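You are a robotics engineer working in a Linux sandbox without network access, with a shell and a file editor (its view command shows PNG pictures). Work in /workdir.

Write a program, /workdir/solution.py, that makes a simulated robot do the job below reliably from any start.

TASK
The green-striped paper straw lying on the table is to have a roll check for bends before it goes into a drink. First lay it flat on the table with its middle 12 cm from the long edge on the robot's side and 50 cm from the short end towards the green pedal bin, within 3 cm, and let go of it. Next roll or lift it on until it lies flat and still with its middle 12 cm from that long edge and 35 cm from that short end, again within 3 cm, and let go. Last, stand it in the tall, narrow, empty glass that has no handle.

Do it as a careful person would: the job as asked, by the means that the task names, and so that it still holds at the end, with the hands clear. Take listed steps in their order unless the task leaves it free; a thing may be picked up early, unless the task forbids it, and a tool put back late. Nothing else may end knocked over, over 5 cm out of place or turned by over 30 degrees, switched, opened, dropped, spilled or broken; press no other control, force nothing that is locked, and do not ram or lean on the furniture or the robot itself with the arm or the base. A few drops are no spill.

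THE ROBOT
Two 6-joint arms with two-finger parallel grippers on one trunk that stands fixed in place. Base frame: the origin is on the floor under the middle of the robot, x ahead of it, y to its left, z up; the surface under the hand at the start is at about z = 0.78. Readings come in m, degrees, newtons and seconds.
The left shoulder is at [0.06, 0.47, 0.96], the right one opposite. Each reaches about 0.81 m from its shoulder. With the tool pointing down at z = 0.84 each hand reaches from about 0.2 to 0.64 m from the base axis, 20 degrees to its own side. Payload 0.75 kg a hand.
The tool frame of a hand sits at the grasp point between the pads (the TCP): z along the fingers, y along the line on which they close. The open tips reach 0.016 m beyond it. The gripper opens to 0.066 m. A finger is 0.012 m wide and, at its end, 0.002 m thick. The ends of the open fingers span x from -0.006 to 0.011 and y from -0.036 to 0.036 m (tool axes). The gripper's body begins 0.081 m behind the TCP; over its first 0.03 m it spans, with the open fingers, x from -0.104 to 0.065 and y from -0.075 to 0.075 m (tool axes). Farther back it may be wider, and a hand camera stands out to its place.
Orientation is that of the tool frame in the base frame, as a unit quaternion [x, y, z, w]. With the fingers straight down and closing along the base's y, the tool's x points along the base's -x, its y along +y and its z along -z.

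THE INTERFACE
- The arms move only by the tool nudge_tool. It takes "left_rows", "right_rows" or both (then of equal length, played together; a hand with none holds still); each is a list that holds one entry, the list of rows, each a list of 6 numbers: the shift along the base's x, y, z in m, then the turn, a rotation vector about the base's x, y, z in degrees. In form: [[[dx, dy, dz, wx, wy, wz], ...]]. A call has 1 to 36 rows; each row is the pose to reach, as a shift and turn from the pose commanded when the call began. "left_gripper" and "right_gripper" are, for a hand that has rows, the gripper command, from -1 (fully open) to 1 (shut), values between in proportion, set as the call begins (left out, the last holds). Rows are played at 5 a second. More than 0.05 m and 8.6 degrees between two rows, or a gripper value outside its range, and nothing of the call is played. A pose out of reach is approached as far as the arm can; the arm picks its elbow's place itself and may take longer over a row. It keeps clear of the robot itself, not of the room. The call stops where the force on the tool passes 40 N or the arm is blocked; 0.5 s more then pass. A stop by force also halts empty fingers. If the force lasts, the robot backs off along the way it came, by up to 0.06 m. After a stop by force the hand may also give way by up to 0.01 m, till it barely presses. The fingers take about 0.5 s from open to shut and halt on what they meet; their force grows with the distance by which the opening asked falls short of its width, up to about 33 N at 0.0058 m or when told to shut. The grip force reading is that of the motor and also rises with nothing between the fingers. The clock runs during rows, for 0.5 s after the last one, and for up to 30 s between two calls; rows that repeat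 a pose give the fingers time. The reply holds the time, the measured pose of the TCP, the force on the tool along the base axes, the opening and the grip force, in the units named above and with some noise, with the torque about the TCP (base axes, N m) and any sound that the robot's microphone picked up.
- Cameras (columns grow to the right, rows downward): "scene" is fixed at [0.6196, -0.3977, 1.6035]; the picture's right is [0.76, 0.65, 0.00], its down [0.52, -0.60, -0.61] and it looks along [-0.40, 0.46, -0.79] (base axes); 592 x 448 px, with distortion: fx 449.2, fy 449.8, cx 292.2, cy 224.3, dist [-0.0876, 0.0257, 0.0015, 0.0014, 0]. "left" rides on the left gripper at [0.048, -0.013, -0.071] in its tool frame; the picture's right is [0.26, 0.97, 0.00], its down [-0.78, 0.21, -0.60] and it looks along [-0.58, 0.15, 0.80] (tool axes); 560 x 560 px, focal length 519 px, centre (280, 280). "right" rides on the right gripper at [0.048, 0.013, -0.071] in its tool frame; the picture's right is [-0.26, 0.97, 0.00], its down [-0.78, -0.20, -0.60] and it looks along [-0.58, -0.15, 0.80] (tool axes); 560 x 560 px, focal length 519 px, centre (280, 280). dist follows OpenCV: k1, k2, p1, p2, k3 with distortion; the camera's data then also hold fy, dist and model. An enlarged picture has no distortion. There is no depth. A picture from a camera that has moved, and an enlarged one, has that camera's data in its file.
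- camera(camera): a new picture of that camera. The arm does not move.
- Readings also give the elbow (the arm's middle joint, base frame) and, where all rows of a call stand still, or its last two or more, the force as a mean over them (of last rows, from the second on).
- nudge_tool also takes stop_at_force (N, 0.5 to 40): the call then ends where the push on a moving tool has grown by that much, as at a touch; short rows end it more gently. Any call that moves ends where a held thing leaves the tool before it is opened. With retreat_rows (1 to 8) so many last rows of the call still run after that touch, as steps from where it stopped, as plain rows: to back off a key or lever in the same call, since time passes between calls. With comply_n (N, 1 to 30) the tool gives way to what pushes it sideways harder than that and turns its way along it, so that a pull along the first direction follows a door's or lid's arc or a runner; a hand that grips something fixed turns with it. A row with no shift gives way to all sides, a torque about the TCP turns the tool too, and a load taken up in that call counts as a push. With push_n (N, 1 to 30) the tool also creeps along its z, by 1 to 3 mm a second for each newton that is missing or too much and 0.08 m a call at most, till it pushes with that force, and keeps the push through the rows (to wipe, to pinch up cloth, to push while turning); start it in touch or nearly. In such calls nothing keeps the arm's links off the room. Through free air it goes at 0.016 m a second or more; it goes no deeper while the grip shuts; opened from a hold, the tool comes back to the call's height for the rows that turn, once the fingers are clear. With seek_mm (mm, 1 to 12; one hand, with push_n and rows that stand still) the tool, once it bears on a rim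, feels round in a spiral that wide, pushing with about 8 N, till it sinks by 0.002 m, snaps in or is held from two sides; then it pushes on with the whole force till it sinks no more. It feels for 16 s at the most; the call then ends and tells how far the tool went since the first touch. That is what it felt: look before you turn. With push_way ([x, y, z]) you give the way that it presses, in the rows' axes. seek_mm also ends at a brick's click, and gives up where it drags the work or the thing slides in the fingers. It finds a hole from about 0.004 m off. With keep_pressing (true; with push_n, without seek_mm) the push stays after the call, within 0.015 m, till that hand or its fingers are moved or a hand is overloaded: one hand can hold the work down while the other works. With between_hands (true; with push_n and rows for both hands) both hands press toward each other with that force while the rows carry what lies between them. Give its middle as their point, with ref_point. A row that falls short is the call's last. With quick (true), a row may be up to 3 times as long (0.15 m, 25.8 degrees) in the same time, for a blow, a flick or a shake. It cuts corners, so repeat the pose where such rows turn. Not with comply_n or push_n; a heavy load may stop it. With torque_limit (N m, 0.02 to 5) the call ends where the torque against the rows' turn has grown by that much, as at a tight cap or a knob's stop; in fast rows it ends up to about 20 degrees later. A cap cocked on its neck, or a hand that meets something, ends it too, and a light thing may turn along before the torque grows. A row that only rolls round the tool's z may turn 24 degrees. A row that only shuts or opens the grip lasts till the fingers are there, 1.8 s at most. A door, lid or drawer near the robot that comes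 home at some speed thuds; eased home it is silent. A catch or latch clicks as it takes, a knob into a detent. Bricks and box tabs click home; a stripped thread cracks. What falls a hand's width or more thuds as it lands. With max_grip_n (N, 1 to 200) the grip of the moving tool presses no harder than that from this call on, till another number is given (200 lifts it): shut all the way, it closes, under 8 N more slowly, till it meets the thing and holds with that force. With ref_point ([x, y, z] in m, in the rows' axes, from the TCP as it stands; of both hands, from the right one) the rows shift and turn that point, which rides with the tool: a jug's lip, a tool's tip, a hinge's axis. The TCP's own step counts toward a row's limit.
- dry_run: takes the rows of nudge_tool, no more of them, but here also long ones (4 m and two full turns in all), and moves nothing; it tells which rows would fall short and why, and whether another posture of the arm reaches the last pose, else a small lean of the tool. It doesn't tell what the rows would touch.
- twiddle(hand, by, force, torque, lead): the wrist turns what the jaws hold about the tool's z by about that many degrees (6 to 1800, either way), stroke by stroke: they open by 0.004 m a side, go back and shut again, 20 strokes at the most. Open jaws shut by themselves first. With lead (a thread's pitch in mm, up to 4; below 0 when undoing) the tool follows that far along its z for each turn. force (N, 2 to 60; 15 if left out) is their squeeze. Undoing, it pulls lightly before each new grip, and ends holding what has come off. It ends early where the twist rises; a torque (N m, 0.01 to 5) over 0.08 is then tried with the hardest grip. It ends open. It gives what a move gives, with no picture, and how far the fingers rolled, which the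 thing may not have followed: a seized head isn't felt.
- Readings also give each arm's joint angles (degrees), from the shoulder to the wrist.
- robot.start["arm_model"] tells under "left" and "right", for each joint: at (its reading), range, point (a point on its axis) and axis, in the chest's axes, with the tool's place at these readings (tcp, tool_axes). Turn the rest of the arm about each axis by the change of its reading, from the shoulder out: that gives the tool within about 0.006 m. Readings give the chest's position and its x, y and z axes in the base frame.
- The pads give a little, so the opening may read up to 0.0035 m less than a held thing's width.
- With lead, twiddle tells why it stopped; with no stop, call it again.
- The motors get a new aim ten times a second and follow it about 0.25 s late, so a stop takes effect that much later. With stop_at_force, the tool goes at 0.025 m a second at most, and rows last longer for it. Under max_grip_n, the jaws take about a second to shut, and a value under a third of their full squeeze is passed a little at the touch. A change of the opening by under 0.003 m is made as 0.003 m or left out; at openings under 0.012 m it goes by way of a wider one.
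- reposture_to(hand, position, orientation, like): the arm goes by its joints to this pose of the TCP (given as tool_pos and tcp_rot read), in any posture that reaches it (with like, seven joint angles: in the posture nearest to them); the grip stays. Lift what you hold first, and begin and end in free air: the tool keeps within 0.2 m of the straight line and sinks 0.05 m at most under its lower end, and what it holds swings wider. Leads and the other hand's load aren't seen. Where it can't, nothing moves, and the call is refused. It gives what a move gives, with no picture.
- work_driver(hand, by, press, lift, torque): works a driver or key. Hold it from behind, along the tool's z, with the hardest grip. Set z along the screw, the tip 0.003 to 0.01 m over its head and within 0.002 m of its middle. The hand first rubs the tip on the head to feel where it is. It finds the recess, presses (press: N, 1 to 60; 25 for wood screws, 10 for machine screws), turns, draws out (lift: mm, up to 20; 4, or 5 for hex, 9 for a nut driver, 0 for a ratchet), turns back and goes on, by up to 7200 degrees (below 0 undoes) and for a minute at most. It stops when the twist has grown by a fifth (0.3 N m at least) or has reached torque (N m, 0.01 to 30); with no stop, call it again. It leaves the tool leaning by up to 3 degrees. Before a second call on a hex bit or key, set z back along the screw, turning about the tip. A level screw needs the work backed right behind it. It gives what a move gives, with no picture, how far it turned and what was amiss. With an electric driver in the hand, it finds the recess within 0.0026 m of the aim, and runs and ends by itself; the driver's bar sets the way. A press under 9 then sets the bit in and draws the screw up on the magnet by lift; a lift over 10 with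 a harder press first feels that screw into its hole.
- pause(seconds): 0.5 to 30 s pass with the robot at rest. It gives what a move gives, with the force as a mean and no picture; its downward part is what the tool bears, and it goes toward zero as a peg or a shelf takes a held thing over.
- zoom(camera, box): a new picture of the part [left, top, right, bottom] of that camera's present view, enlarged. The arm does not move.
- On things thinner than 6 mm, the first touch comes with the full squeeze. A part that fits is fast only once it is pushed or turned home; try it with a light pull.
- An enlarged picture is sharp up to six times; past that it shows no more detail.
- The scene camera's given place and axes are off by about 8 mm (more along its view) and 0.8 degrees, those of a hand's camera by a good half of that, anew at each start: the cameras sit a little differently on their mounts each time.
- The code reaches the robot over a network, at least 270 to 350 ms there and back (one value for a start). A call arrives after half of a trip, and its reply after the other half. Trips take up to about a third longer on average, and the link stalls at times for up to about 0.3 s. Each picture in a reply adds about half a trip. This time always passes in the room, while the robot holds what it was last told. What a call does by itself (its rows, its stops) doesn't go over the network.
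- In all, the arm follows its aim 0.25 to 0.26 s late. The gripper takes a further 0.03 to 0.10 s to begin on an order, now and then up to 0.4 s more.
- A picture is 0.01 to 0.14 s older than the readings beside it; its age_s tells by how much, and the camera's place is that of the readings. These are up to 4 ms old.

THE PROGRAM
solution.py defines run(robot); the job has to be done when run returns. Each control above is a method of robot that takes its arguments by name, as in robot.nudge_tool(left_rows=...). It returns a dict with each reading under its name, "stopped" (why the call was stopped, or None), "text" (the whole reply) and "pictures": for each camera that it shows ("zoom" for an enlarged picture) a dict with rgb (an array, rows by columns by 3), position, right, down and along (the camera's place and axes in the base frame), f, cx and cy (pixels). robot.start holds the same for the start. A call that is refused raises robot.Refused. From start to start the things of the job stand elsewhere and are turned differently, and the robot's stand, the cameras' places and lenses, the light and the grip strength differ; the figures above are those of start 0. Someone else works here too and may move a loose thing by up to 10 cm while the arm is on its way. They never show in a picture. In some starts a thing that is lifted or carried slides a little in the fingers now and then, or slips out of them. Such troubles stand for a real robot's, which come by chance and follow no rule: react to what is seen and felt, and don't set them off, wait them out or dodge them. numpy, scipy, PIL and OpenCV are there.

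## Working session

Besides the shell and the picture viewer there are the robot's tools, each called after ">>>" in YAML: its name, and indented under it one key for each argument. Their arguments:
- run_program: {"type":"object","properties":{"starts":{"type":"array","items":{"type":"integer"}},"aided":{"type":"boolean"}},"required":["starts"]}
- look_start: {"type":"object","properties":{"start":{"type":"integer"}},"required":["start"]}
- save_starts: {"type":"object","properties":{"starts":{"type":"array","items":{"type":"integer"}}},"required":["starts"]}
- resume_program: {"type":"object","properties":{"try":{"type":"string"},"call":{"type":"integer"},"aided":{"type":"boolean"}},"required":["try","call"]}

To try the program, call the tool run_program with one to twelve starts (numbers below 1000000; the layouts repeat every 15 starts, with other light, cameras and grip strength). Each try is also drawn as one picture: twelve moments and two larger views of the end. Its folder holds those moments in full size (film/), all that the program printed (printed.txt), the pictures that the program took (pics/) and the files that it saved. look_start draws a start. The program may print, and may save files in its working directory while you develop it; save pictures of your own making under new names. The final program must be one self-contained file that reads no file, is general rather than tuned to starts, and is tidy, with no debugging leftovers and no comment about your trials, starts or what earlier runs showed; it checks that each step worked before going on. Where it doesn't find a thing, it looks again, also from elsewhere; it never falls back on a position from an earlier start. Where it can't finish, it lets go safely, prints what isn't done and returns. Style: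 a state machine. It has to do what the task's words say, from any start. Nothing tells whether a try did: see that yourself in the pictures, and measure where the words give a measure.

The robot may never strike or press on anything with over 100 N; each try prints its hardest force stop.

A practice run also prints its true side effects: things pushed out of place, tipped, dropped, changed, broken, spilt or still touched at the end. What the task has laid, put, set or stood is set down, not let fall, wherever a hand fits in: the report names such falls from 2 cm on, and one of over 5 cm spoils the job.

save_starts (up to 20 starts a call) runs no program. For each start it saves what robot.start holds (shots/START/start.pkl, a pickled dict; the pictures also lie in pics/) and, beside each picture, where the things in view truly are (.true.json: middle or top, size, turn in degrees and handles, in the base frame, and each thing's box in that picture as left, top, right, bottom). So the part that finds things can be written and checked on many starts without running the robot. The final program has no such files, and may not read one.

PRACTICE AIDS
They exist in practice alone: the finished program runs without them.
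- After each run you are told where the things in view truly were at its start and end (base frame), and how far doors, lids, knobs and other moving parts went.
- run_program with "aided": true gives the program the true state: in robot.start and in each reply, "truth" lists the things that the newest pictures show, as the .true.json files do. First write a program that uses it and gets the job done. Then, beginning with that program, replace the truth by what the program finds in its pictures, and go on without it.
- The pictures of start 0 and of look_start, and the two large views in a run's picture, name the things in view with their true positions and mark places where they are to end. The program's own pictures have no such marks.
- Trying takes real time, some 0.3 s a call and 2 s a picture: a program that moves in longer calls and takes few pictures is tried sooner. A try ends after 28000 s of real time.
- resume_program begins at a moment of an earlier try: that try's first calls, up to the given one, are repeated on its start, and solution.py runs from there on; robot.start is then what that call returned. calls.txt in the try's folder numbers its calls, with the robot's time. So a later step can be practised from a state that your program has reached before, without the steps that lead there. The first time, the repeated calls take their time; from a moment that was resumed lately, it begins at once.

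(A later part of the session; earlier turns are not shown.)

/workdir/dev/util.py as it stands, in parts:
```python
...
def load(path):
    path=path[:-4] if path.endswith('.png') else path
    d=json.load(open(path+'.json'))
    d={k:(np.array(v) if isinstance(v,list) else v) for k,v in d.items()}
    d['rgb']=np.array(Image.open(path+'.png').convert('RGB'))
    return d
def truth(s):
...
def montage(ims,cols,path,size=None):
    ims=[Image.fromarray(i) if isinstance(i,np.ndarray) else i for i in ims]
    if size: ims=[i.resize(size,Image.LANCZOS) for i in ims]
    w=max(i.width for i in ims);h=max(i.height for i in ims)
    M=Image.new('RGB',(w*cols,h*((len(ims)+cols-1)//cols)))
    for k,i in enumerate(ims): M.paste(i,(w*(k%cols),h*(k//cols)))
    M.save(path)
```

View /tmp/m0.png

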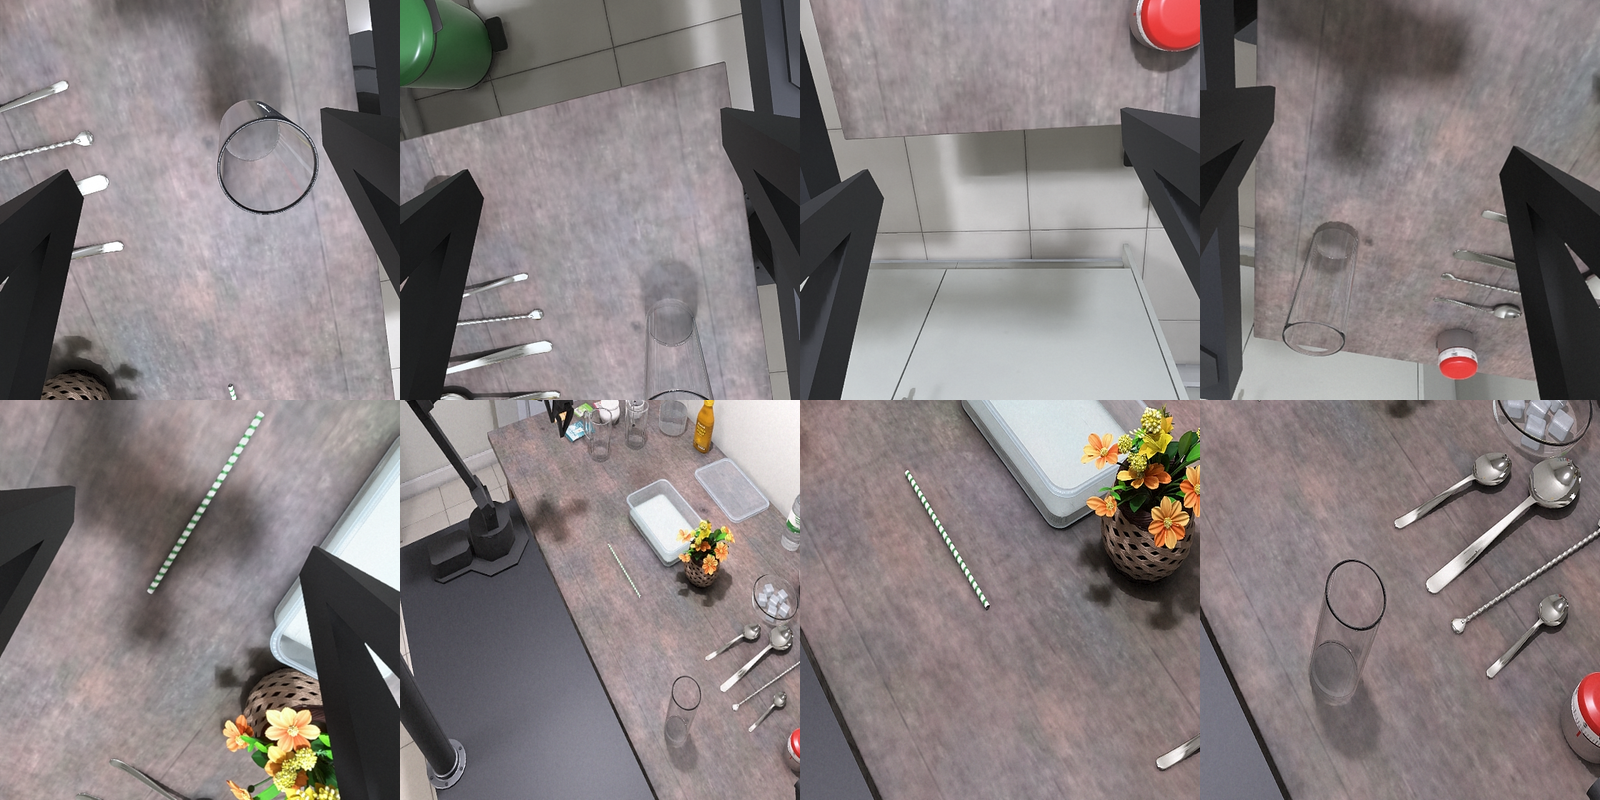

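```bash
cd /workdir; cat > dev/p_head.py <<'EOF'
"""Roll check of a paper straw: lay it on two marks of the table, then stand it in the tall glass.

The cameras are first brought into agreement on the table's grain. That gives the table's edges,
and from them the marks. Every pick is planned from fresh pictures and checked afterwards.
"""
import itertools
from dataclasses import dataclass

import cv2
import numpy as np
from scipy.optimize import least_squares
from scipy.spatial.transform import Rotation

# The job. Marks are (from the near long edge, from the short end on the bin's side, the robot's right).
MARKS = ((0.12, 0.50), (0.12, 0.35))
TABLE_Z = 0.78
STRAW_LENGTH, STRAW_RADIUS = 0.197, 0.003
GLASS_RADIUS, GLASS_HEIGHT, GLASS_FOOT = 0.031, 0.15, 0.014
STRAW_Z, RIM_Z = TABLE_Z + STRAW_RADIUS, TABLE_Z + GLASS_HEIGHT

# The robot.
FULL_OPENING = 0.066
TIP_REACH = 0.016
CAMERA_TO_TCP = 0.087
STAND_FRONT, STAND_TOP = 0.185, 0.835
MAX_ROWS = 36

UP = np.array([0.0, 0.0, 1.0])


class Hindered(Exception):
    """A move could not be made, or was stopped."""


def level(degrees):
    a = np.radians(degrees)
    return np.stack([np.cos(a), np.sin(a), np.zeros_like(a)], axis=-1)


def bearing(v):
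    return np.degrees(np.arctan2(v[..., 1], v[..., 0]))


def unit(v):
    return v / np.maximum(np.linalg.norm(v, axis=-1, keepdims=True), 1e-9)


def wrap(degrees):
    return (degrees + 180) % 360 - 180


def ramp(value, zero, one):
    return np.maximum((value - zero) / (one - zero), 0)


def angle_about(axis, a, b):
    return np.degrees(np.arctan2((np.cross(a, b) * axis).sum(-1), (a * b).sum(-1)))


def blur(image, sigma):
    return cv2.GaussianBlur(image, (0, 0), sigma)


EOF
cat > dev/p_vision.py <<'EOF'
# ---------------------------------------------------------------- pictures

class Picture:
    """A picture with its camera. `place` and `axes` start as read and may be corrected later."""

    def __init__(self, data, camera):
        self.camera = camera
        self.rgb = np.asarray(data["rgb"], np.float32)
        self.size = np.array(self.rgb.shape[1::-1])
        self.read_place = self.place = np.array(data["position"], float)
        axes = np.array([data["right"], data["down"], data["along"]], float).T
        self.read_axes = self.axes = Rotation.from_matrix(axes).as_matrix()
        self.lens = np.array([[data["f"], 0, data["cx"]], [0, data.get("fy", data["f"]), data["cy"]], [0, 0, 1]])
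        self.dist = np.array(data.get("dist", np.zeros(5)), float)

    def project(self, points):
        local = (np.asarray(points, float) - self.place) @ self.axes
        x, y = np.moveaxis(local[..., :2] / np.maximum(local[..., 2:], 1e-4), -1, 0)
        k1, k2, p1, p2, k3 = self.dist
        r = np.minimum(x * x + y * y, 2)
        radial = 1 + r * (k1 + r * (k2 + r * k3))
        bent = np.stack([x * radial + 2 * p1 * x * y + p2 * (r + 2 * x * x),
                         y * radial + 2 * p2 * x * y + p1 * (r + 2 * y * y)], axis=-1)
        return bent * np.diag(self.lens)[:2] + self.lens[:2, 2]

    def contains(self, pixels, margin=1):
        return np.all((pixels >= margin) & (pixels <= self.size - 1 - margin), axis=-1)

    def rays(self, pixels):
        flat = cv2.undistortPoints(np.asarray(pixels, float).reshape(-1, 1, 2), self.lens, self.dist)[:, 0]
        return unit(np.column_stack([flat, np.ones(len(flat))]) @ self.axes.T)

    def at_height(self, pixels, z):
        return meet_level(self.place, self.rays(pixels), z)

    def pixel_size(self, point):
        return np.linalg.norm(point - self.place) / self.lens[0, 0]

    def from_above(self, image, cells, cell):
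        """`image` (this picture's size) resampled on a level grid, and where the grid is in view."""
        pixels = self.project(cells)
        seen = self.contains(pixels)
        middle = cells[seen].mean(axis=0) if seen.any() else cells[0, 0]
        return sample(blur(image, max(0.3, 0.5 * cell / self.pixel_size(middle))), pixels), seen


def sample(image, pixels):
    pixels = np.clip(pixels, -1e4, 1e4).astype(np.float32)
    return cv2.remap(image, pixels[..., 0], pixels[..., 1], cv2.INTER_LINEAR, borderMode=cv2.BORDER_REPLICATE)


def meet_level(origin, rays, z):
    return origin + rays * (z - origin[2]) / np.minimum(rays[:, 2:], -1e-3)


def grid(low, high, cell, z):
    x, y = np.meshgrid(np.arange(low[0], high[0], cell), np.arange(low[1], high[1], cell), indexing="ij")
    return np.stack([x, y, np.full_like(x, z)], axis=-1)


def nearest_to_rays(origins, rays, guess, doubt):
    """The point where the rays meet, drawn weakly to a guess that is good to `doubt` metres."""
    weight = np.eye(3) / np.square(doubt)
    total = weight @ guess
    for origin, ray in zip(origins, rays):
        across = (np.eye(3) - np.outer(ray, ray)) / 0.002 ** 2
        weight, total = weight + across, total + across @ origin
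    return np.linalg.solve(weight, total)


# ---------------------------------------------------------------- camera calibration on the table's grain

CELL = 0.0015
TABLE_CELLS = grid((0.12, -0.65), (0.75, 0.55), CELL, TABLE_Z)


def grain(picture):
    """The table's fine texture seen from above, free of lighting; zero where it isn't seen."""
    light, seen = picture.from_above(np.log(picture.rgb.mean(axis=2) + 8), TABLE_CELLS, CELL)
    detail = blur(light, 1.0) - blur(light, 3.5)
    detail /= np.sqrt(blur(detail * detail, 5) + 0.004 ** 2)
    return detail * (seen & (light > np.log(45)))


def match_grain(first, second, reach, half=20):
    """Pairs of table points that show the same texture in two grain maps."""
    padded, pairs = np.pad(second, reach), []
    for i, j in itertools.product(range(half, first.shape[0] - half, half), range(half, first.shape[1] - half, half)):
        window = np.s_[i - half:i + half, j - half:j + half]
        if np.mean(first[window] != 0) < 0.9 or np.mean(second[window] != 0) < 0.7:
            continue
        fit = cv2.matchTemplate(padded[i - half:i + half + 2 * reach, j - half:j + half + 2 * reach],
                                first[window], cv2.TM_CCORR_NORMED)
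        _, best, _, (col, row) = cv2.minMaxLoc(fit)
        if best < 0.3 or not (0 < row < 2 * reach and 0 < col < 2 * reach):
            continue
        sides = np.array([fit[row - 1:row + 2:2, col], fit[row, col - 1:col + 2:2]])
        fine = 0.5 * (sides[:, 0] - sides[:, 1]) / np.minimum(sides.sum(axis=1) - 2 * best, -1e-6)
        fit[max(row - 4, 0):row + 5, max(col - 4, 0):col + 5] = 0
        if fit.max() < 0.85 * best:
            pairs.append([[i, j], np.array([i + row, j + col]) - reach + fine])
    if len(pairs) < 6:
        return None
    pairs = np.array(pairs, np.float32).transpose(1, 0, 2).copy()
    agree = cv2.estimateAffine2D(*pairs, ransacReprojThreshold=1.5 + reach / 15)[1].ravel() > 0
    if agree.sum() < 6:
        return None
    return TABLE_CELLS[0, 0] + CELL * np.pad(pairs[:, agree], ((0, 0), (0, 0), (0, 1)))


def corrected(picture, error):
    """The camera's place and axes for six errors, each in units of its usual size."""
    scene = picture.camera == "scene"
    turn = Rotation.from_rotvec(error[3:] * (0.6 if scene else 2.5), degrees=True).as_matrix()
    lever = picture.read_axes[:, 2] * (0 if scene else CAMERA_TO_TCP)
    return picture.read_place + lever - turn @ lever + error[:3] * (0.006 if scene else 0.004), turn @ picture.read_axes


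def calibrate(pictures, known=None):
    """Correct the cameras so that they agree on the grain, among themselves and with a known grain map.

    Returns the pictures that could be tied in.
    """
    errors, ties = np.zeros(6 * len(pictures)), []

    def on_table(cameras, k, points):
        return points if k is None else meet_level(cameras[k][0], points @ cameras[k][1].T, TABLE_Z)

    def cameras_for(errors):
        return [corrected(picture, error) for picture, error in zip(pictures, errors.reshape(-1, 6))]

    def misfit(errors):
        cameras = cameras_for(errors)
        gaps = np.concatenate([(on_table(cameras, *a) - on_table(cameras, *b))[:, :2].ravel() for a, b in ties]) / 0.001
        return np.concatenate([errors, gaps / (1 + gaps ** 2) ** 0.25])

    for reach in (45, 10):
        maps = [(k, grain(picture)) for k, picture in enumerate(pictures)] + [(None, known)] * (known is not None)
        ties = []
        for (a, first), (b, second) in itertools.combinations(maps, 2):
            points = match_grain(first, second, reach)
            if points is not None:
                ties.append([(k, p if k is None else (p - pictures[k].place) @ pictures[k].axes)
                             for k, p in zip((a, b), points)])
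        errors = least_squares(misfit, errors).x if ties else 0 * errors
        for picture, camera in zip(pictures, cameras_for(errors)):
            picture.place, picture.axes = camera
    tied = {k for tie in ties for k, _ in tie}
    return [picture for k, picture in enumerate(pictures) if k in tied]


EOF
cat > dev/t3.py <<'EOF'
import sys,time; sys.path.insert(0,'/workdir/dev')
from util import *
exec(open('dev/p_head.py').read()); exec(open('dev/p_vision.py').read())
def survey(s):
    fs=sorted(glob.glob(f'runs/006_start{s}/pics/*.png'))
    P=[Picture(load(f),'scene' if 'zoom' in f else f[:-4].split('_')[-1]) for f in fs]
    return [P[8],P[0],P[1]]+P[3:8],P[9:]
SS=[0,5,6,8,14,17,23,26,27,28,29]
if __name__=='__main__':
    out={}
    for s in SS:
        P,Z=survey(s); t=time.time(); T=calibrate(P)
        for z in Z: z.place,z.axes=P[0].place,P[0].axes
        print(s,len(T),'%.1f s'%(time.time()-t),[tuple(np.round((p.place-p.read_place)*1e3).astype(int).tolist()) for p in P])
        out[s]=[[dict(p.__dict__) for p in L] for L in (P,Z)]
    pickle.dump(out,open('/tmp/cal.pkl','wb'))
EOF
python3 dev/t3.py
```

```text
0 8 2.3 s [(0, 5, -15), (-7, 1, 4), (-2, 1, -9), (-4, -3, -6), (-3, -4, -3), (-8, 7, -3), (10, 5, 1), (7, 6, 3)]
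5 8 2.5 s [(3, 6, 1), (-1, 2, 0), (1, -4, 2), (-1, -7, -5), (-1, -4, -9), (4, -5, 4), (5, 0, -2), (4, 1, -2)]
6 8 2.4 s [(-5, -3, -6), (4, -5, -5), (-5, 11, 1), (-3, 3, 6), (-2, 6, 6), (5, 3, 1), (-5, -4, -4), (-5, -7, -4)]
8 8 2.4 s [(-3, 3, -1), (-3, 1, 5), (-1, 4, -7), (-3, 2, -5), (-1, 2, -3), (4, 5, -6), (1, -1, 3), (1, -1, 3)]
14 8 2.4 s [(5, -2, -2), (5, 3, -7), (-10, 5, 2), (-6, -6, 1), (-3, -7, 2), (1, 2, 6), (3, -4, -7), (2, -2, -7)]
17 8 2.8 s [(16, 7, 6), (2, -2, 1), (-1, -6, -6), (0, 3, -10), (0, 0, -10), (-8, -2, -3), (-4, -2, -3), (-1, 1, -5)]
23 8 2.5 s [(0, -8, 0), (-3, -1, 2), (2, 3, -5), (-2, 5, -4), (-2, 3, -2), (1, 3, -6), (1, 3, 0), (1, 3, 0)]
26 8 2.5 s [(3, 2, -8), (1, 1, 0), (3, -5, 4), (4, -6, -2), (3, -4, -6), (1, -3, 2), (-1, 0, -1), (-1, -1, -2)]
27 8 2.5 s [(-12, 11, -4), (5, -3, -7), (2, 0, 6), (-4, -1, 4), (-2, -1, 1), (3, -4, 6), (-2, -8, -5), (-2, -7, -5)]
28 8 2.5 s [(-5, 2, -3), (-6, -1, 4), (3, 6, -3), (-4, 9, -1), (-4, 8, -1), (2, 0, -5), (-2, -3, 5), (-1, -4, 6)]
29 8 2.4 s [(5, -6, 5), (3, 4, -4), (-2, 2, -2), (-7, 1, -5), (-4, -2, -5), (-2, -3, -1), (2, -5, -3), (1, -2, -4)]
```

```bash
cd /workdir; cat > dev/p_find.py <<'EOF'
# ---------------------------------------------------------------- the table's edges

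def find_edge(pictures, table, inwards):
    """The table's edge that has the table towards bearing `inwards`: (normal, offset), or None.

    A true edge is a step in colour that lies in the same place in all pictures, with grain that the
    pictures agree on (`table`, a map from 0 to 1) on its inner side only.
    """
    steps, views = 0, 0
    normal = level(inwards)
    for picture in pictures:
        colour, seen = picture.from_above(np.log(picture.rgb + 8), TABLE_CELLS, CELL)
        seen = cv2.erode(seen.astype(np.uint8), np.ones((9, 9))) > 0
        colour = blur(colour, 1.0)
        slope = normal[0] * np.gradient(colour, axis=0) + normal[1] * np.gradient(colour, axis=1)
        tint = slope - slope.mean(axis=2, keepdims=True)
        strength = np.abs(slope.mean(axis=2)) + 4 * np.linalg.norm(tint, axis=2)
        steps, views = steps + seen * strength / (strength + 0.06), views + seen
    steps = steps / (views + 0.5)
    best = (0, None, None)
    for angle in inwards + np.arange(-8, 8.1, 0.25):
        normal = level(angle)
        depth = TABLE_CELLS @ normal
        bins = np.round((depth - depth.min()) / CELL).astype(int)[views > 1]
        count = np.bincount(bins)
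        step, grainy = (np.bincount(bins, m[views > 1]) / (count + 40) for m in (steps, table))
        contrast = np.convolve(grainy, np.r_[np.ones(20), np.zeros(13), -np.ones(20)] / 20, "same")
        score = (step - np.convolve(step, np.ones(21) / 21, "same")).clip(0) * contrast.clip(0)
        if score.max() > best[0]:
            best = (score.max(), normal, depth.min() + CELL * score.argmax())
    return best


def agreement(grains):
    """From 0 to 1, how well several grain maps show the same texture: high on the table top alone."""
    grains = np.array(grains)
    views = (grains != 0).sum(axis=0)
    cross = (grains.sum(axis=0) ** 2 - (grains ** 2).sum(axis=0)) / np.maximum(views * (views - 1), 1)
    return np.clip(blur(cross.astype(np.float32), 3) / 0.4, 0, 1)


# ---------------------------------------------------------------- the glass

def rim_evidence(picture, cells, cell):
    """For each cell at rim height, how much of a thin dark ring of the rim's size is seen around it."""
    light, seen = picture.from_above(np.log(picture.rgb.mean(axis=2) + 8), cells, cell)
    light = blur(light, 0.001 / cell)
    margin = int((GLASS_RADIUS + 0.006) / cell)
    light, seen = np.pad(light, margin, mode="edge"), np.pad(seen, margin)

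    def shifted(image, offset):
        i, j = margin + np.round(offset[:2] / cell).astype(int)
        return image[i:i + cells.shape[0], j:j + cells.shape[1]]

    total = 0
    for way in level(np.arange(0, 360, 10)):
        inner, ring, outer = (shifted(light, (GLASS_RADIUS - 0.0005 + d) * way) for d in (-0.0035, 0, 0.0035))
        total = total + np.clip((np.minimum(inner, outer) - ring) / 0.12, 0, 1) * shifted(seen, GLASS_RADIUS * way)
    return total / 36


def find_rim(pictures, low, high, cell=0.001):
    """The middle of the glass's rim within a box, and how clearly each picture shows it there."""
    cells = grid(low, high, cell, RIM_Z)
    maps = [rim_evidence(picture, cells, cell) for picture in pictures]
    wide = [cv2.dilate(m, np.ones((7, 7))) for m in maps]
    i, j = np.unravel_index(np.argmax(blur(sum(m ** 2 for m in wide), 2)), cells.shape[:2])
    near = np.s_[max(i - 8, 0):i + 9, max(j - 8, 0):j + 9]
    return [(m[near].max(), cells[near].reshape(-1, 3)[m[near].argmax()]) for m in maps]


# ---------------------------------------------------------------- the straw

@dataclass
class Sighting:
    """The straw in one picture: the pixels at which it ends, and whether each is a true end."""
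    picture: Picture
    pixels: np.ndarray
    whole: np.ndarray
    stripes: int


def stripe_chain(centres, first, second):
    """The evenly spaced run of stripes through two neighbouring ones; it bridges short gaps."""
    chain = [first, second]
    for _ in range(2):
        pitch = np.linalg.norm(centres[chain[-1]] - centres[chain[-2]])
        while True:
            way = unit(centres[chain[-1]] - centres[chain[max(-len(chain), -8)]])
            offset = centres - centres[chain[-1]]
            ahead, aside = offset @ way / pitch, np.abs(offset @ [-way[1], way[0]]) / pitch
            fits = np.flatnonzero((ahead > 0.5) & (ahead < (5 if len(chain) > 3 else 1.5)) & (aside < 0.3))
            if not len(fits):
                break
            chain.append(fits[np.argmin(ahead[fits])])
            if 0.7 < ahead[chain[-1]] < 1.4:
                pitch *= (1 + ahead[chain[-1]]) / 2
        chain.reverse()
    return chain


def trace_straw(picture, rgb, centres):
    """Check that a run of green stripes has white between them, and follow it to its ends."""
    gaps = np.linalg.norm(np.diff(centres, axis=0), axis=1)
    regular = np.abs(np.log(gaps[1:] / gaps[:-1])) < 0.25
    stripe, between = (sample(rgb, p[None])[0] for p in (centres, (centres[1:] + centres[:-1]) / 2))
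    white = (between[:, 0] > 1.25 * np.maximum(stripe[1:, 0], stripe[:-1, 0])) & (between.min(1) > 0.65 * between.max(1))
    if regular.sum() < 4 or regular.mean() < 0.5 or white.mean() < 0.65:
        return None
    vx, vy, *middle = cv2.fitLine(centres.astype(np.float32), cv2.DIST_HUBER, 0, 0.01, 0.01).ravel()
    pixels, whole = [], []
    for run, spaces, whites in ((centres, gaps, between), (centres[::-1], gaps[::-1], between[::-1])):
        way = np.array([vx, vy]) * np.sign((run[0] - middle) @ [vx, vy])
        pitch = np.median(spaces[:3])
        trail = middle + ((run[0] - middle) @ way + np.linspace(0, 1.6, 17)[:, None] * pitch) * way
        colours = sample(rgb, trail[None])[0]
        paper = np.median(whites[:3].mean(axis=1))
        behind = colours[-4:].mean()
        on_straw = (greenness(colours) > 0.5 * greenness(colours[0])) | (colours.mean(axis=1) > (paper + behind) / 2)
        pixels.append(trail[max(np.flatnonzero(on_straw[:11]), default=0)])
        whole.append(picture.contains(trail[-1]) and behind > 0.25 * paper)
    return Sighting(picture, np.array(pixels), np.array(whole), len(centres))


def greenness(rgb):
    return (rgb[..., 1] - np.maximum(rgb[..., 0], rgb[..., 2])) / (rgb.mean(axis=-1) + 25)


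def find_straw(picture):
    """The longest green-and-white striped line in a picture, or None."""
    rgb = blur(picture.rgb, 0.8)
    light = rgb.mean(axis=2) > 60
    if light.any():
        rgb = rgb * (rgb[light].mean() / np.median(rgb[light], axis=0)) ** 0.5
    rgb = rgb.astype(np.float32)
    green = greenness(rgb)
    best = None
    for threshold in (0.07, 0.13, 0.22):
        _, _, stats, centres = cv2.connectedComponentsWithStats((green > threshold).astype(np.uint8), connectivity=4)
        area = stats[:, cv2.CC_STAT_AREA]
        centres, area = centres[(area > 3) & (area < 3000)], area[(area > 3) & (area < 3000)]
        used = set()
        for first in np.argsort(-area)[:300] if len(area) > 5 else ():
            distance = np.linalg.norm(centres - centres[first], axis=1)
            second = np.argsort(distance)[1]
            if first in used or distance[second] > 4 * np.sqrt(area[first]):
                continue
            chain = stripe_chain(centres, first, second)
            seen = trace_straw(picture, rgb, centres[chain]) if len(chain) > 5 else None
            if seen:
                used.update(chain)
                best = seen if best is None or seen.stripes > best.stripes else best
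    return best


EOF
cat > dev/t4.py <<'EOF'
import sys,time; sys.path.insert(0,'/workdir/dev')
from util import *
for f in ('head','vision','find'): exec(open(f'dev/p_{f}.py').read())
def mk(d):
    p=Picture.__new__(Picture); p.__dict__.update(d); return p
out=pickle.load(open('/tmp/cal.pkl','rb')); ims=[]
for s,(P,Z) in out.items():
    P=[mk(d) for d in P]; Z=[mk(d) for d in Z]; T=truth(s); t=time.time()
    tab=agreement([grain(p) for p in P]); ims.append((tab*255).astype(np.uint8))
    e=[find_edge(P,tab,a) for a in (0,90)]
    c=np.linalg.solve([k[1][:2] for k in e],[k[2] for k in e])
    g=[c+u*e[0][1][:2]+v*e[1][1][:2]-np.array(T['edge'])-(u,v) for u,v in MARKS]
    print(s,'edge',[(round(float(k[0]),3),round(float(bearing(k[1])),2)) for k in e],np.round(np.array(g).ravel()*1e3),'%.1fs'%(time.time()-t)); t=time.time()
    r=find_rim(P+Z,(0.2,-0.5),(0.7,0.4))
    print('   rim',' '.join(f"{a:.2f}{tuple(np.round((b-T['tall glass']['centre'])[:2]*1e3).astype(int).tolist()) if a>0.3 else ''}" for a,b in r),'%.1fs'%(time.time()-t)); t=time.time()
    o=[]
    for p in P+Z:
        k=find_straw(p)
        if k is None: o.append('-'); continue
        E=p.at_height(k.pixels,STRAW_Z)
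        o.append(f"{k.stripes}{'TF'[1-k.whole[0]]}{'TF'[1-k.whole[1]]} L{np.linalg.norm(E[0]-E[1])*1e3:.0f}"+(str(tuple(np.round((E.mean(0)-T['paper straw']['centre'])[:2]*1e3).astype(int).tolist())) if k.whole.all() else ''))
    print('   straw',' | '.join(o),'%.1fs'%(time.time()-t))
montage(ims[:6],3,'/tmp/m0.png',(480,252))
EOF
python3 dev/t4.py
```

```text
0 edge [(0.069, -0.25), (0.062, 90.0)] [-23.  -8. -23.  -8.] 1.6s
   rim 0.96(3, -9) 0.00 0.97(1, -8) 1.00(1, -9) 0.00 0.00 0.87(2, -6) 0.00 0.00 1.00(4, -9) 0.6s
   straw - | 20FT L183 | - | 16TF L148 | - | - | 15FT L139 | 22TT L198(3, -10) | 22TT L196(4, -6) | 21TF L189 0.3s
5 edge [(0.123, 0.25), (0.044, 90.0)] [-2.  4. -2.  4.] 1.5s
   rim 0.98(2, 1) 0.00 0.62(0, 1) 0.05 0.00 0.00 0.51(0, 2) 0.00 0.64(3, 2) 1.00(2, 1) 0.6s
   straw - | 22TT L197(0, -1) | - | 7TF L68 | - | - | - | 22TT L197(0, -2) | 22TT L195(1, 0) | - 0.2s
6 edge [(0.148, 0.0), (0.078, 90.0)] [-3.  8. -4.  8.] 1.4s
   rim 1.00(0, 3) 0.00 0.63(-2, 2) 0.83(-3, 3) 0.31(-3, 1) 0.00 0.73(-2, 8) 0.00 0.19 1.00(1, 3) 0.6s
   straw - | 20FT L177 | - | 22TT L196(-2, 3) | - | - | 22TF L196 | 22TT L196(-2, -1) | 19FT L169 | 12FT L109 0.2s
8 edge [(0.061, 0.25), (0.089, 90.5)] [-6.  2. -5.  2.] 1.4s
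   rim 1.00(0, -1) 0.00 0.72(1, 0) 0.92(1, -1) 0.25 0.00 0.68(2, 2) 0.00 0.00 1.00(0, -2) 0.6s
   straw - | 14TF L125 | - | - | - | - | - | 22TT L197(-1, -2) | 22TT L195(-1, -1) | - 0.3s
14 edge [(0.119, 0.5), (0.043, 90.75)] [-7.  1. -5.  1.] 1.5s
   rim 0.71(0, -1) 0.00 0.25 0.99(1, -1) 0.72(1, -3) 0.00 0.57(2, 1) 0.00 0.00 0.84(0, -2) 0.6s
   straw - | 22FT L196 | - | 18TF L166 | - | - | 15TF L135 | 22TT L198(-2, -1) | 22TT L195(-2, 0) | 15TF L138 0.2s
17 edge [(0.069, -0.25), (0.095, 89.5)] [-3.  1. -4.  1.] 1.4s
   rim 0.35(0, 4) 0.00 0.36(0, -1) 0.42(-1, 1) 0.88(-1, 0) 0.00 0.56(0, 2) 0.00 0.00 0.61(0, 1) 0.5s
   straw - | 22TT L200(1, 3) | - | 22TT L201(1, 5) | - | - | 16TF L148 | 22TT L200(1, 1) | 22TT L198(1, 1) | 12FT L113 0.2s
23 edge [(0.074, -0.5), (0.114, 89.75)] [-3.  1. -4.  1.] 1.4s
   rim 0.98(0, 0) 0.00 0.01 1.00(1, -1) 0.26 0.00 0.73(2, 1) 0.00 0.31(-1, 0) 1.00(0, -1) 0.5s
   straw - | 20FT L184 | - | - | - | - | - | 22TT L198(5, -1) | 22TT L196(5, -1) | - 0.2s
26 edge [(0.12, 0.0), (0.085, 90.25)] [-7.  2. -6.  2.] 1.5s
   rim 0.99(-2, 1) 0.00 0.70(0, 2) 0.92(-2, 1) 0.84(-1, 0) 0.00 0.77(-1, 4) 0.00 0.00 1.00(-2, 1) 0.6s
   straw - | 22TT L197(-2, 0) | - | - | - | - | - | 17FT L148 | 22TT L195(-2, 0) | - 0.3s
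27 edge [(0.151, 1.0), (0.083, 91.25)] [-10.  -2.  -6.  -2.] 1.5s
   rim 1.00(2, -2) 0.00 0.91(0, -1) 0.53(-2, -1) 0.77(0, -2) 0.00 0.00 0.00 0.00 1.00(2, -2) 0.6s
   straw - | 20TT L178(-5, 9) | - | 19TF L175 | - | - | 16FT L148 | 22TT L198(-4, -3) | 22TT L197(-4, 0) | 22TT L196(-4, 0) 0.3s
28 edge [(0.123, 0.0), (0.04, 90.25)] [-7.  2. -7.  2.] 1.5s
   rim 0.98(0, 0) 0.00 0.74(-3, 1) 0.23 0.14 0.00 0.49(-2, 2) 0.00 0.39(-1, 0) 1.00(0, 0) 0.6s
   straw - | 22TT L198(-1, 0) | - | 17TF L154 | - | - | 14FT L130 | 22TT L198(-1, -1) | 22TT L196(0, 2) | - 0.3s
29 edge [(0.113, 0.75), (0.069, 90.75)] [-9. -3. -7. -3.] 1.5s
   rim 0.95(-1, -4) 0.00 0.50(0, -3) 1.00(-2, -4) 0.71(-1, -5) 0.00 0.77(-1, -4) 0.00 0.14 0.97(0, -4) 0.6s
   straw - | 22TT L200(-4, -1) | - | 19TF L175 | - | - | 15FT L139 | 22TT L200(-4, -2) | 22TT L198(-3, 1) | 14TF L132 0.3s
```

```bash
cd /workdir; cat > dev/t5.py <<'EOF'
import sys,time; sys.path.insert(0,'/workdir/dev')
from util import *
for f in ('head','vision','find'): exec(open(f'dev/p_{f}.py').read())
def mk(d):
    p=Picture.__new__(Picture); p.__dict__.update(d); return p
out=pickle.load(open('/tmp/cal.pkl','rb')); ims=[]
s=0
P=[mk(d) for d in out[s][0]]
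ex=int((truth(s)['edge'][0]-.12)/CELL)
for p in P[:1]+P[2:]:
    c,seen=p.from_above(p.rgb,TABLE_CELLS,CELL); c=(c*seen[...,None]).astype(np.uint8); c[ex,::12]=(0,255,0); ims.append(c[:200])
tab=agreement([grain(p) for p in P]); ims.append((tab*255).astype(np.uint8)[:200])
montage(ims,2,'/tmp/m0.png')
EOF
python3 dev/t5.py
```

```text
(no output)
```

View /tmp/m0.png

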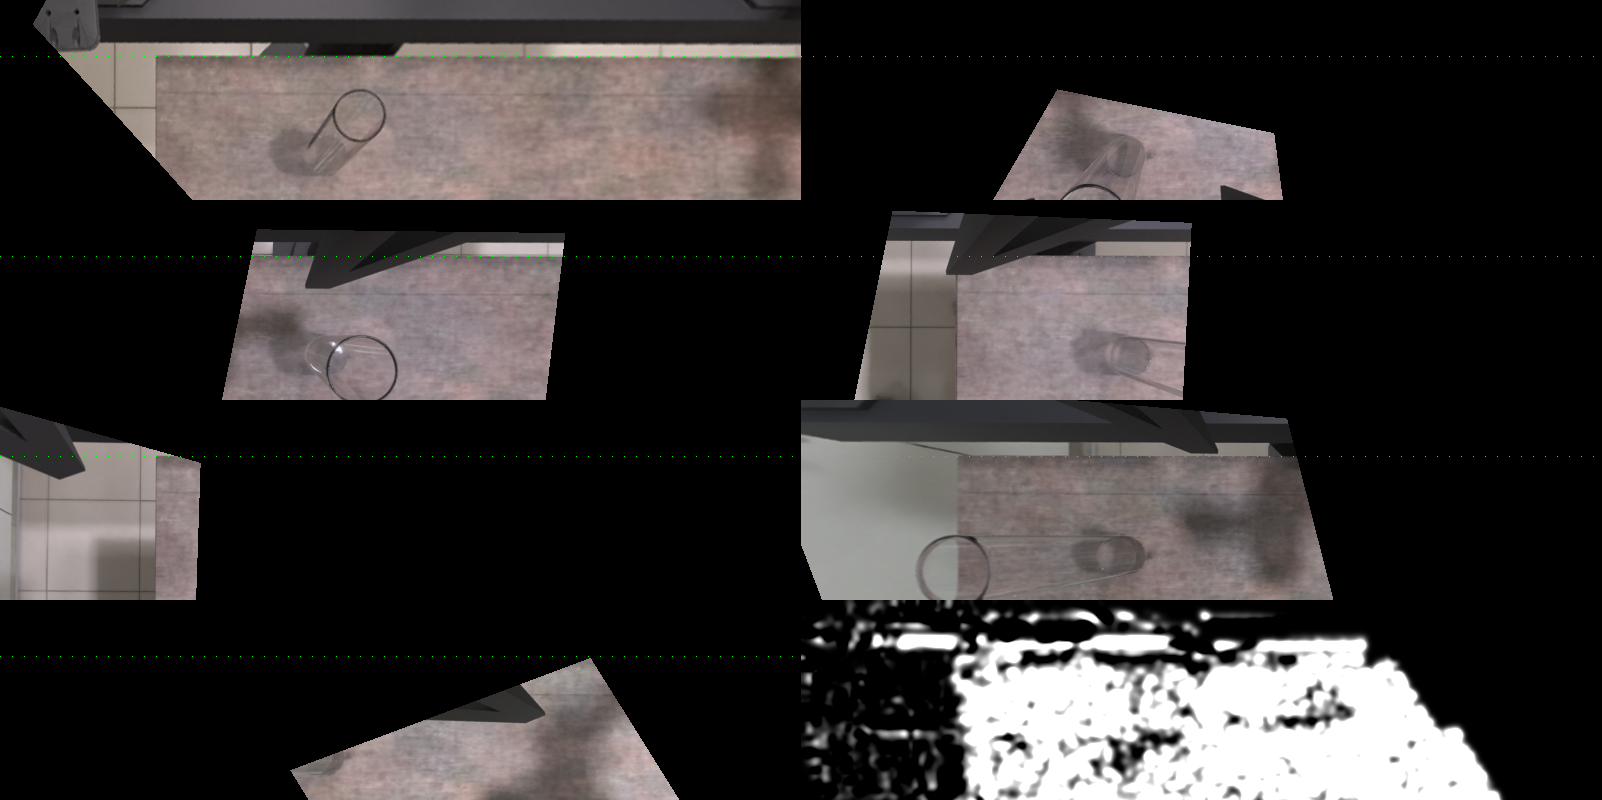

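```bash
cd /workdir; python3 - <<'EOF'
s=open('dev/p_find.py').read()
a=s.index('def find_edge'); b=s.index('# ---------------------------------------------------------------- the glass')
s=s[:a]+'''def find_edge(pictures, grains, inwards):
    """The table's edge with the table towards bearing `inwards`, as (normal, offset), or None.

    The top ends where the pictures stop agreeing on its grain; a step in colour there pins it down.
    """
    def slope(image, degrees):
        way = level(degrees)
        return way[0] * np.gradient(image, axis=0) + way[1] * np.gradient(image, axis=1)

    along = np.array([slope(g, inwards + 90) * (g != 0) for g in grains])
    views = (along != 0).sum(axis=0)
    power = (along ** 2).sum(axis=0)
    agreed = (along.sum(axis=0) ** 2 - power) / np.maximum(views - 1, 1)
    steps = 0
    for picture, seen in zip(pictures, along != 0):
        change = slope(picture.from_above(np.log(picture.rgb + 8), TABLE_CELLS, CELL)[0], inwards)
        tint = change - change.mean(axis=2, keepdims=True)
        strength = np.abs(change.mean(axis=2)) + 4 * np.linalg.norm(tint, axis=2)
        steps = steps + strength / (strength + 0.08) * (cv2.dilate(seen.astype(np.uint8), np.ones((5, 5))) > 0)
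    shared = cv2.dilate((views > 1).astype(np.uint8), np.ones((15, 15))) > 0
    best, edge = 0.002, None
    for normal in level(inwards + np.arange(-8, 8.1, 0.25)):
        depth = TABLE_CELLS[shared] @ normal
        bins = np.round((depth - depth.min()) / CELL).astype(int)
        step, looks, common, total = (np.bincount(bins, m[shared]) for m in (steps, views, agreed, power))
        top = np.clip(common / (total + 3), 0, 0.35)
        onset = np.convolve(top, np.r_[np.ones(10), np.zeros(3), -np.ones(10)] / 10, "same")
        step /= np.convolve(looks, np.ones(9) / 9, "same") + 60
        score = (step - np.convolve(step, np.ones(21) / 21, "same")).clip(0) * onset.clip(0)
        if score.max() > best:
            best, edge = score.max(), (score.max(), normal, depth.min() + CELL * score.argmax(), score)
    return edge


'''+s[b:]
open('dev/p_find.py','w').write(s)
s=open('dev/p_vision.py').read()
a=s.index('def corrected'); b=s.index('    def misfit')
s=s[:a]+'''def corrected(picture, error, mount):
    """The camera's place and axes for six errors, each in units of its usual size, and a mount's offset."""
    scene = picture.camera == "scene"
    turn = Rotation.from_rotvec(error[3:] * (0.6 if scene else 2.5), degrees=True).as_matrix()
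    axes = turn @ picture.read_axes
    if scene:
        return picture.read_place + axes @ (error[:3] * [0.005, 0.005, 0.01]), axes
    tcp = picture.read_place + picture.read_axes[:, 2] * LEVER + error[:3] * ARMSIG
    return tcp - axes[:, 2] * LEVER + axes @ mount * MOUNTSIG, axes


def calibrate(pictures, known=None):
    """Correct the cameras so that they agree on the grain, among themselves and with a known grain map.

    Returns the pictures that could be tied in.
    """
    errors, ties = np.zeros(6 * len(pictures) + 6), []

    def on_table(cameras, k, points):
        return points if k is None else meet_level(cameras[k][0], points @ cameras[k][1].T, TABLE_Z)

    def cameras_for(errors):
        *own, mounts = errors.reshape(-1, 6)
        return [corrected(p, error, mounts[:3] if p.camera == "left" else mounts[3:]) for p, error in zip(pictures, own)]

'''+s[b:]
s=s.replace("    tied = {k","    global LAST; LAST=errors\n    tied = {k")
open('dev/p_vision.py','w').write(s)
EOF
cat > dev/t6.py <<'EOF'
import sys,time; sys.path.insert(0,'/workdir/dev')
from util import *
for f in ('head','vision','find'): exec(open(f'dev/p_{f}.py').read())
def survey(s):
    fs=sorted(glob.glob(f'runs/006_start{s}/pics/*.png'))
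    P=[Picture(load(f),'scene' if 'zoom' in f else f[:-4].split('_')[-1]) for f in fs]
    return [P[8],P[0],P[1]]+P[3:8],P[9:]
SS=[0,5,6,8,14,17,23,26,27,28,29]
for LEVER,ARMSIG,MOUNTSIG in [(0,.003,.003),(-0.1,.003,.003),(0.087,.003,.003),(0.16,.003,.003),(0.087,.002,.004)]:
    E=[];C=[];M=[]
    for s in SS:
        P,Z=survey(s); calibrate(P); T=truth(s)
        for z in Z: z.place,z.axes=P[0].place,P[0].axes
        r=find_rim(Z[1:],(0.2,-0.4),(0.6,0.0))[0][1]-T['tall glass']['centre']
        k=find_straw(P[0]); e=P[0].at_height(k.pixels,STRAW_Z).mean(0)-T['paper straw']['centre'] if k and k.whole.all() else np.zeros(3)
        E.append([*r[:2],*e[:2]]); L=LAST.reshape(-1,6); C.append(L[1:-1,:3]*ARMSIG); M.append(L[-1]*MOUNTSIG)
    E=np.array(E)*1e3; print(LEVER,ARMSIG,MOUNTSIG,'rms',np.sqrt((E**2).mean(0)).round(1),'max',np.abs(E).max(0).round(),'arm',(np.sqrt((np.array(C)**2).mean((0,1)))*1e3).round(1),'mount',(np.sqrt((np.array(M)**2).mean(0))*1e3).round(1))
EOF
python3 dev/t6.py
```

```text
0 0.003 0.003 rms [2.3 3.4 0.  0. ] max [5. 8. 0. 0.] arm [1.6 1.6 2.3] mount [2.6 1.5 3.9 2.4 2.7 4.1]
-0.1 0.003 0.003 rms [4.  4.5 0.  0. ] max [9. 9. 0. 0.] arm [2.1 1.8 3.3] mount [3.7 2.  3.8 3.5 3.3 4.5]
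0.087 0.003 0.003 rms [1.5 2.5 0.  0. ] max [3. 6. 0. 0.] arm [1.6 1.8 1.6] mount [2.2 1.7 4.1 1.9 2.3 3.7]
0.16 0.003 0.003 rms [1.9 3.1 0.  0. ] max [5. 6. 0. 0.] arm [1.9 2.3 1.4] mount [2.7 2.2 4.2 2.1 2.4 3.3]
0.087 0.002 0.004 rms [1.8 2.8 0.  0. ] max [4. 6. 0. 0.] arm [1.2 1.3 1.3] mount [2.9 2.3 5.2 2.3 2.7 4.4]
```

```bash
cd /workdir; sed -i 's/LEVER/CAMERA_TO_TCP/g; s/ARMSIG/0.003/; s/MOUNTSIG/0.003/' dev/p_vision.py; python3 dev/t3.py >/dev/null; cat > dev/t4.py <<'EOF'
import sys,time; sys.path.insert(0,'/workdir/dev')
from util import *
for f in ('head','vision','find'): exec(open(f'dev/p_{f}.py').read())
def mk(d):
    p=Picture.__new__(Picture); p.__dict__.update(d); return p
out=pickle.load(open('/tmp/cal.pkl','rb')); ims=[]
for s,(P,Z) in out.items():
    P=[mk(d) for d in P]; Z=[mk(d) for d in Z]; T=truth(s); t=time.time()
    G=[grain(p) for p in P]
    e=[find_edge(P,G,a) for a in (0,90)]
    c=np.linalg.solve([k[1][:2] for k in e],[k[2] for k in e])
    g=[c+u*e[0][1][:2]+v*e[1][1][:2]-np.array(T['edge'])-(u,v) for u,v in MARKS]
    def second(sc):
        sc=sc.copy(); i=sc.argmax(); sc[max(0,i-4):i+5]=0; return sc.max()
    k=find_straw(Z[0]); se=Z[0].at_height(k.pixels,STRAW_Z).mean(0)-T['paper straw']['centre']
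    print(s,'edge',[(round(float(k[0]),3),round(float(second(k[3])),3),round(float(bearing(k[1])),2)) for k in e],np.round(np.array(g).ravel()*1e3),'straw',np.round(se[:2]*1e3),k.whole,'%.1fs'%(time.time()-t))
EOF
python3 dev/t4.py
```

```text
0 edge [(0.082, 0.007, -0.25), (0.082, 0.01, 90.0)] [-5. -5. -5. -5.] straw [ 2. -4.] [ True  True] 2.1s
5 edge [(0.103, 0.005, 0.0), (0.073, 0.012, 89.75)] [ 0.  4. -0.  4.] straw [2. 1.] [ True  True] 2.0s
6 edge [(0.1, 0.003, 0.0), (0.056, 0.01, 90.0)] [-5.  6. -5.  7.] straw [-2. 13.] [False  True] 2.1s
8 edge [(0.086, 0.006, 0.25), (0.09, 0.006, 90.25)] [-4.  3. -3.  3.] straw [-1. -2.] [ True  True] 2.2s
14 edge [(0.098, 0.004, 0.75), (0.045, 0.002, 90.5)] [-3.  2. -2.  2.] straw [-2. -2.] [ True  True] 2.3s
17 edge [(0.086, 0.011, 0.0), (0.08, 0.001, 90.0)] [-4. -0. -4. -0.] straw [2. 0.] [ True  True] 2.3s
23 edge [(0.096, 0.011, -0.5), (0.083, 0.007, 89.5)] [-1.  2. -3.  2.] straw [ 4. -1.] [ True  True] 2.2s
26 edge [(0.094, 0.005, 0.0), (0.081, 0.011, 90.0)] [-4.  4. -5.  5.] straw [-1. -1.] [ True  True] 2.2s
27 edge [(0.099, 0.002, 0.75), (0.083, 0.002, 90.25)] [-2.  2. -2.  2.] straw [-3. -1.] [ True  True] 2.2s
28 edge [(0.089, 0.008, 0.0), (0.036, 0.006, 90.0)] [-5.  4. -5.  4.] straw [-0.  2.] [ True  True] 2.1s
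29 edge [(0.089, 0.011, 0.5), (0.047, 0.013, 90.5)] [-6. -3. -5. -3.] straw [-1. -1.] [ True  True] 2.0s
```

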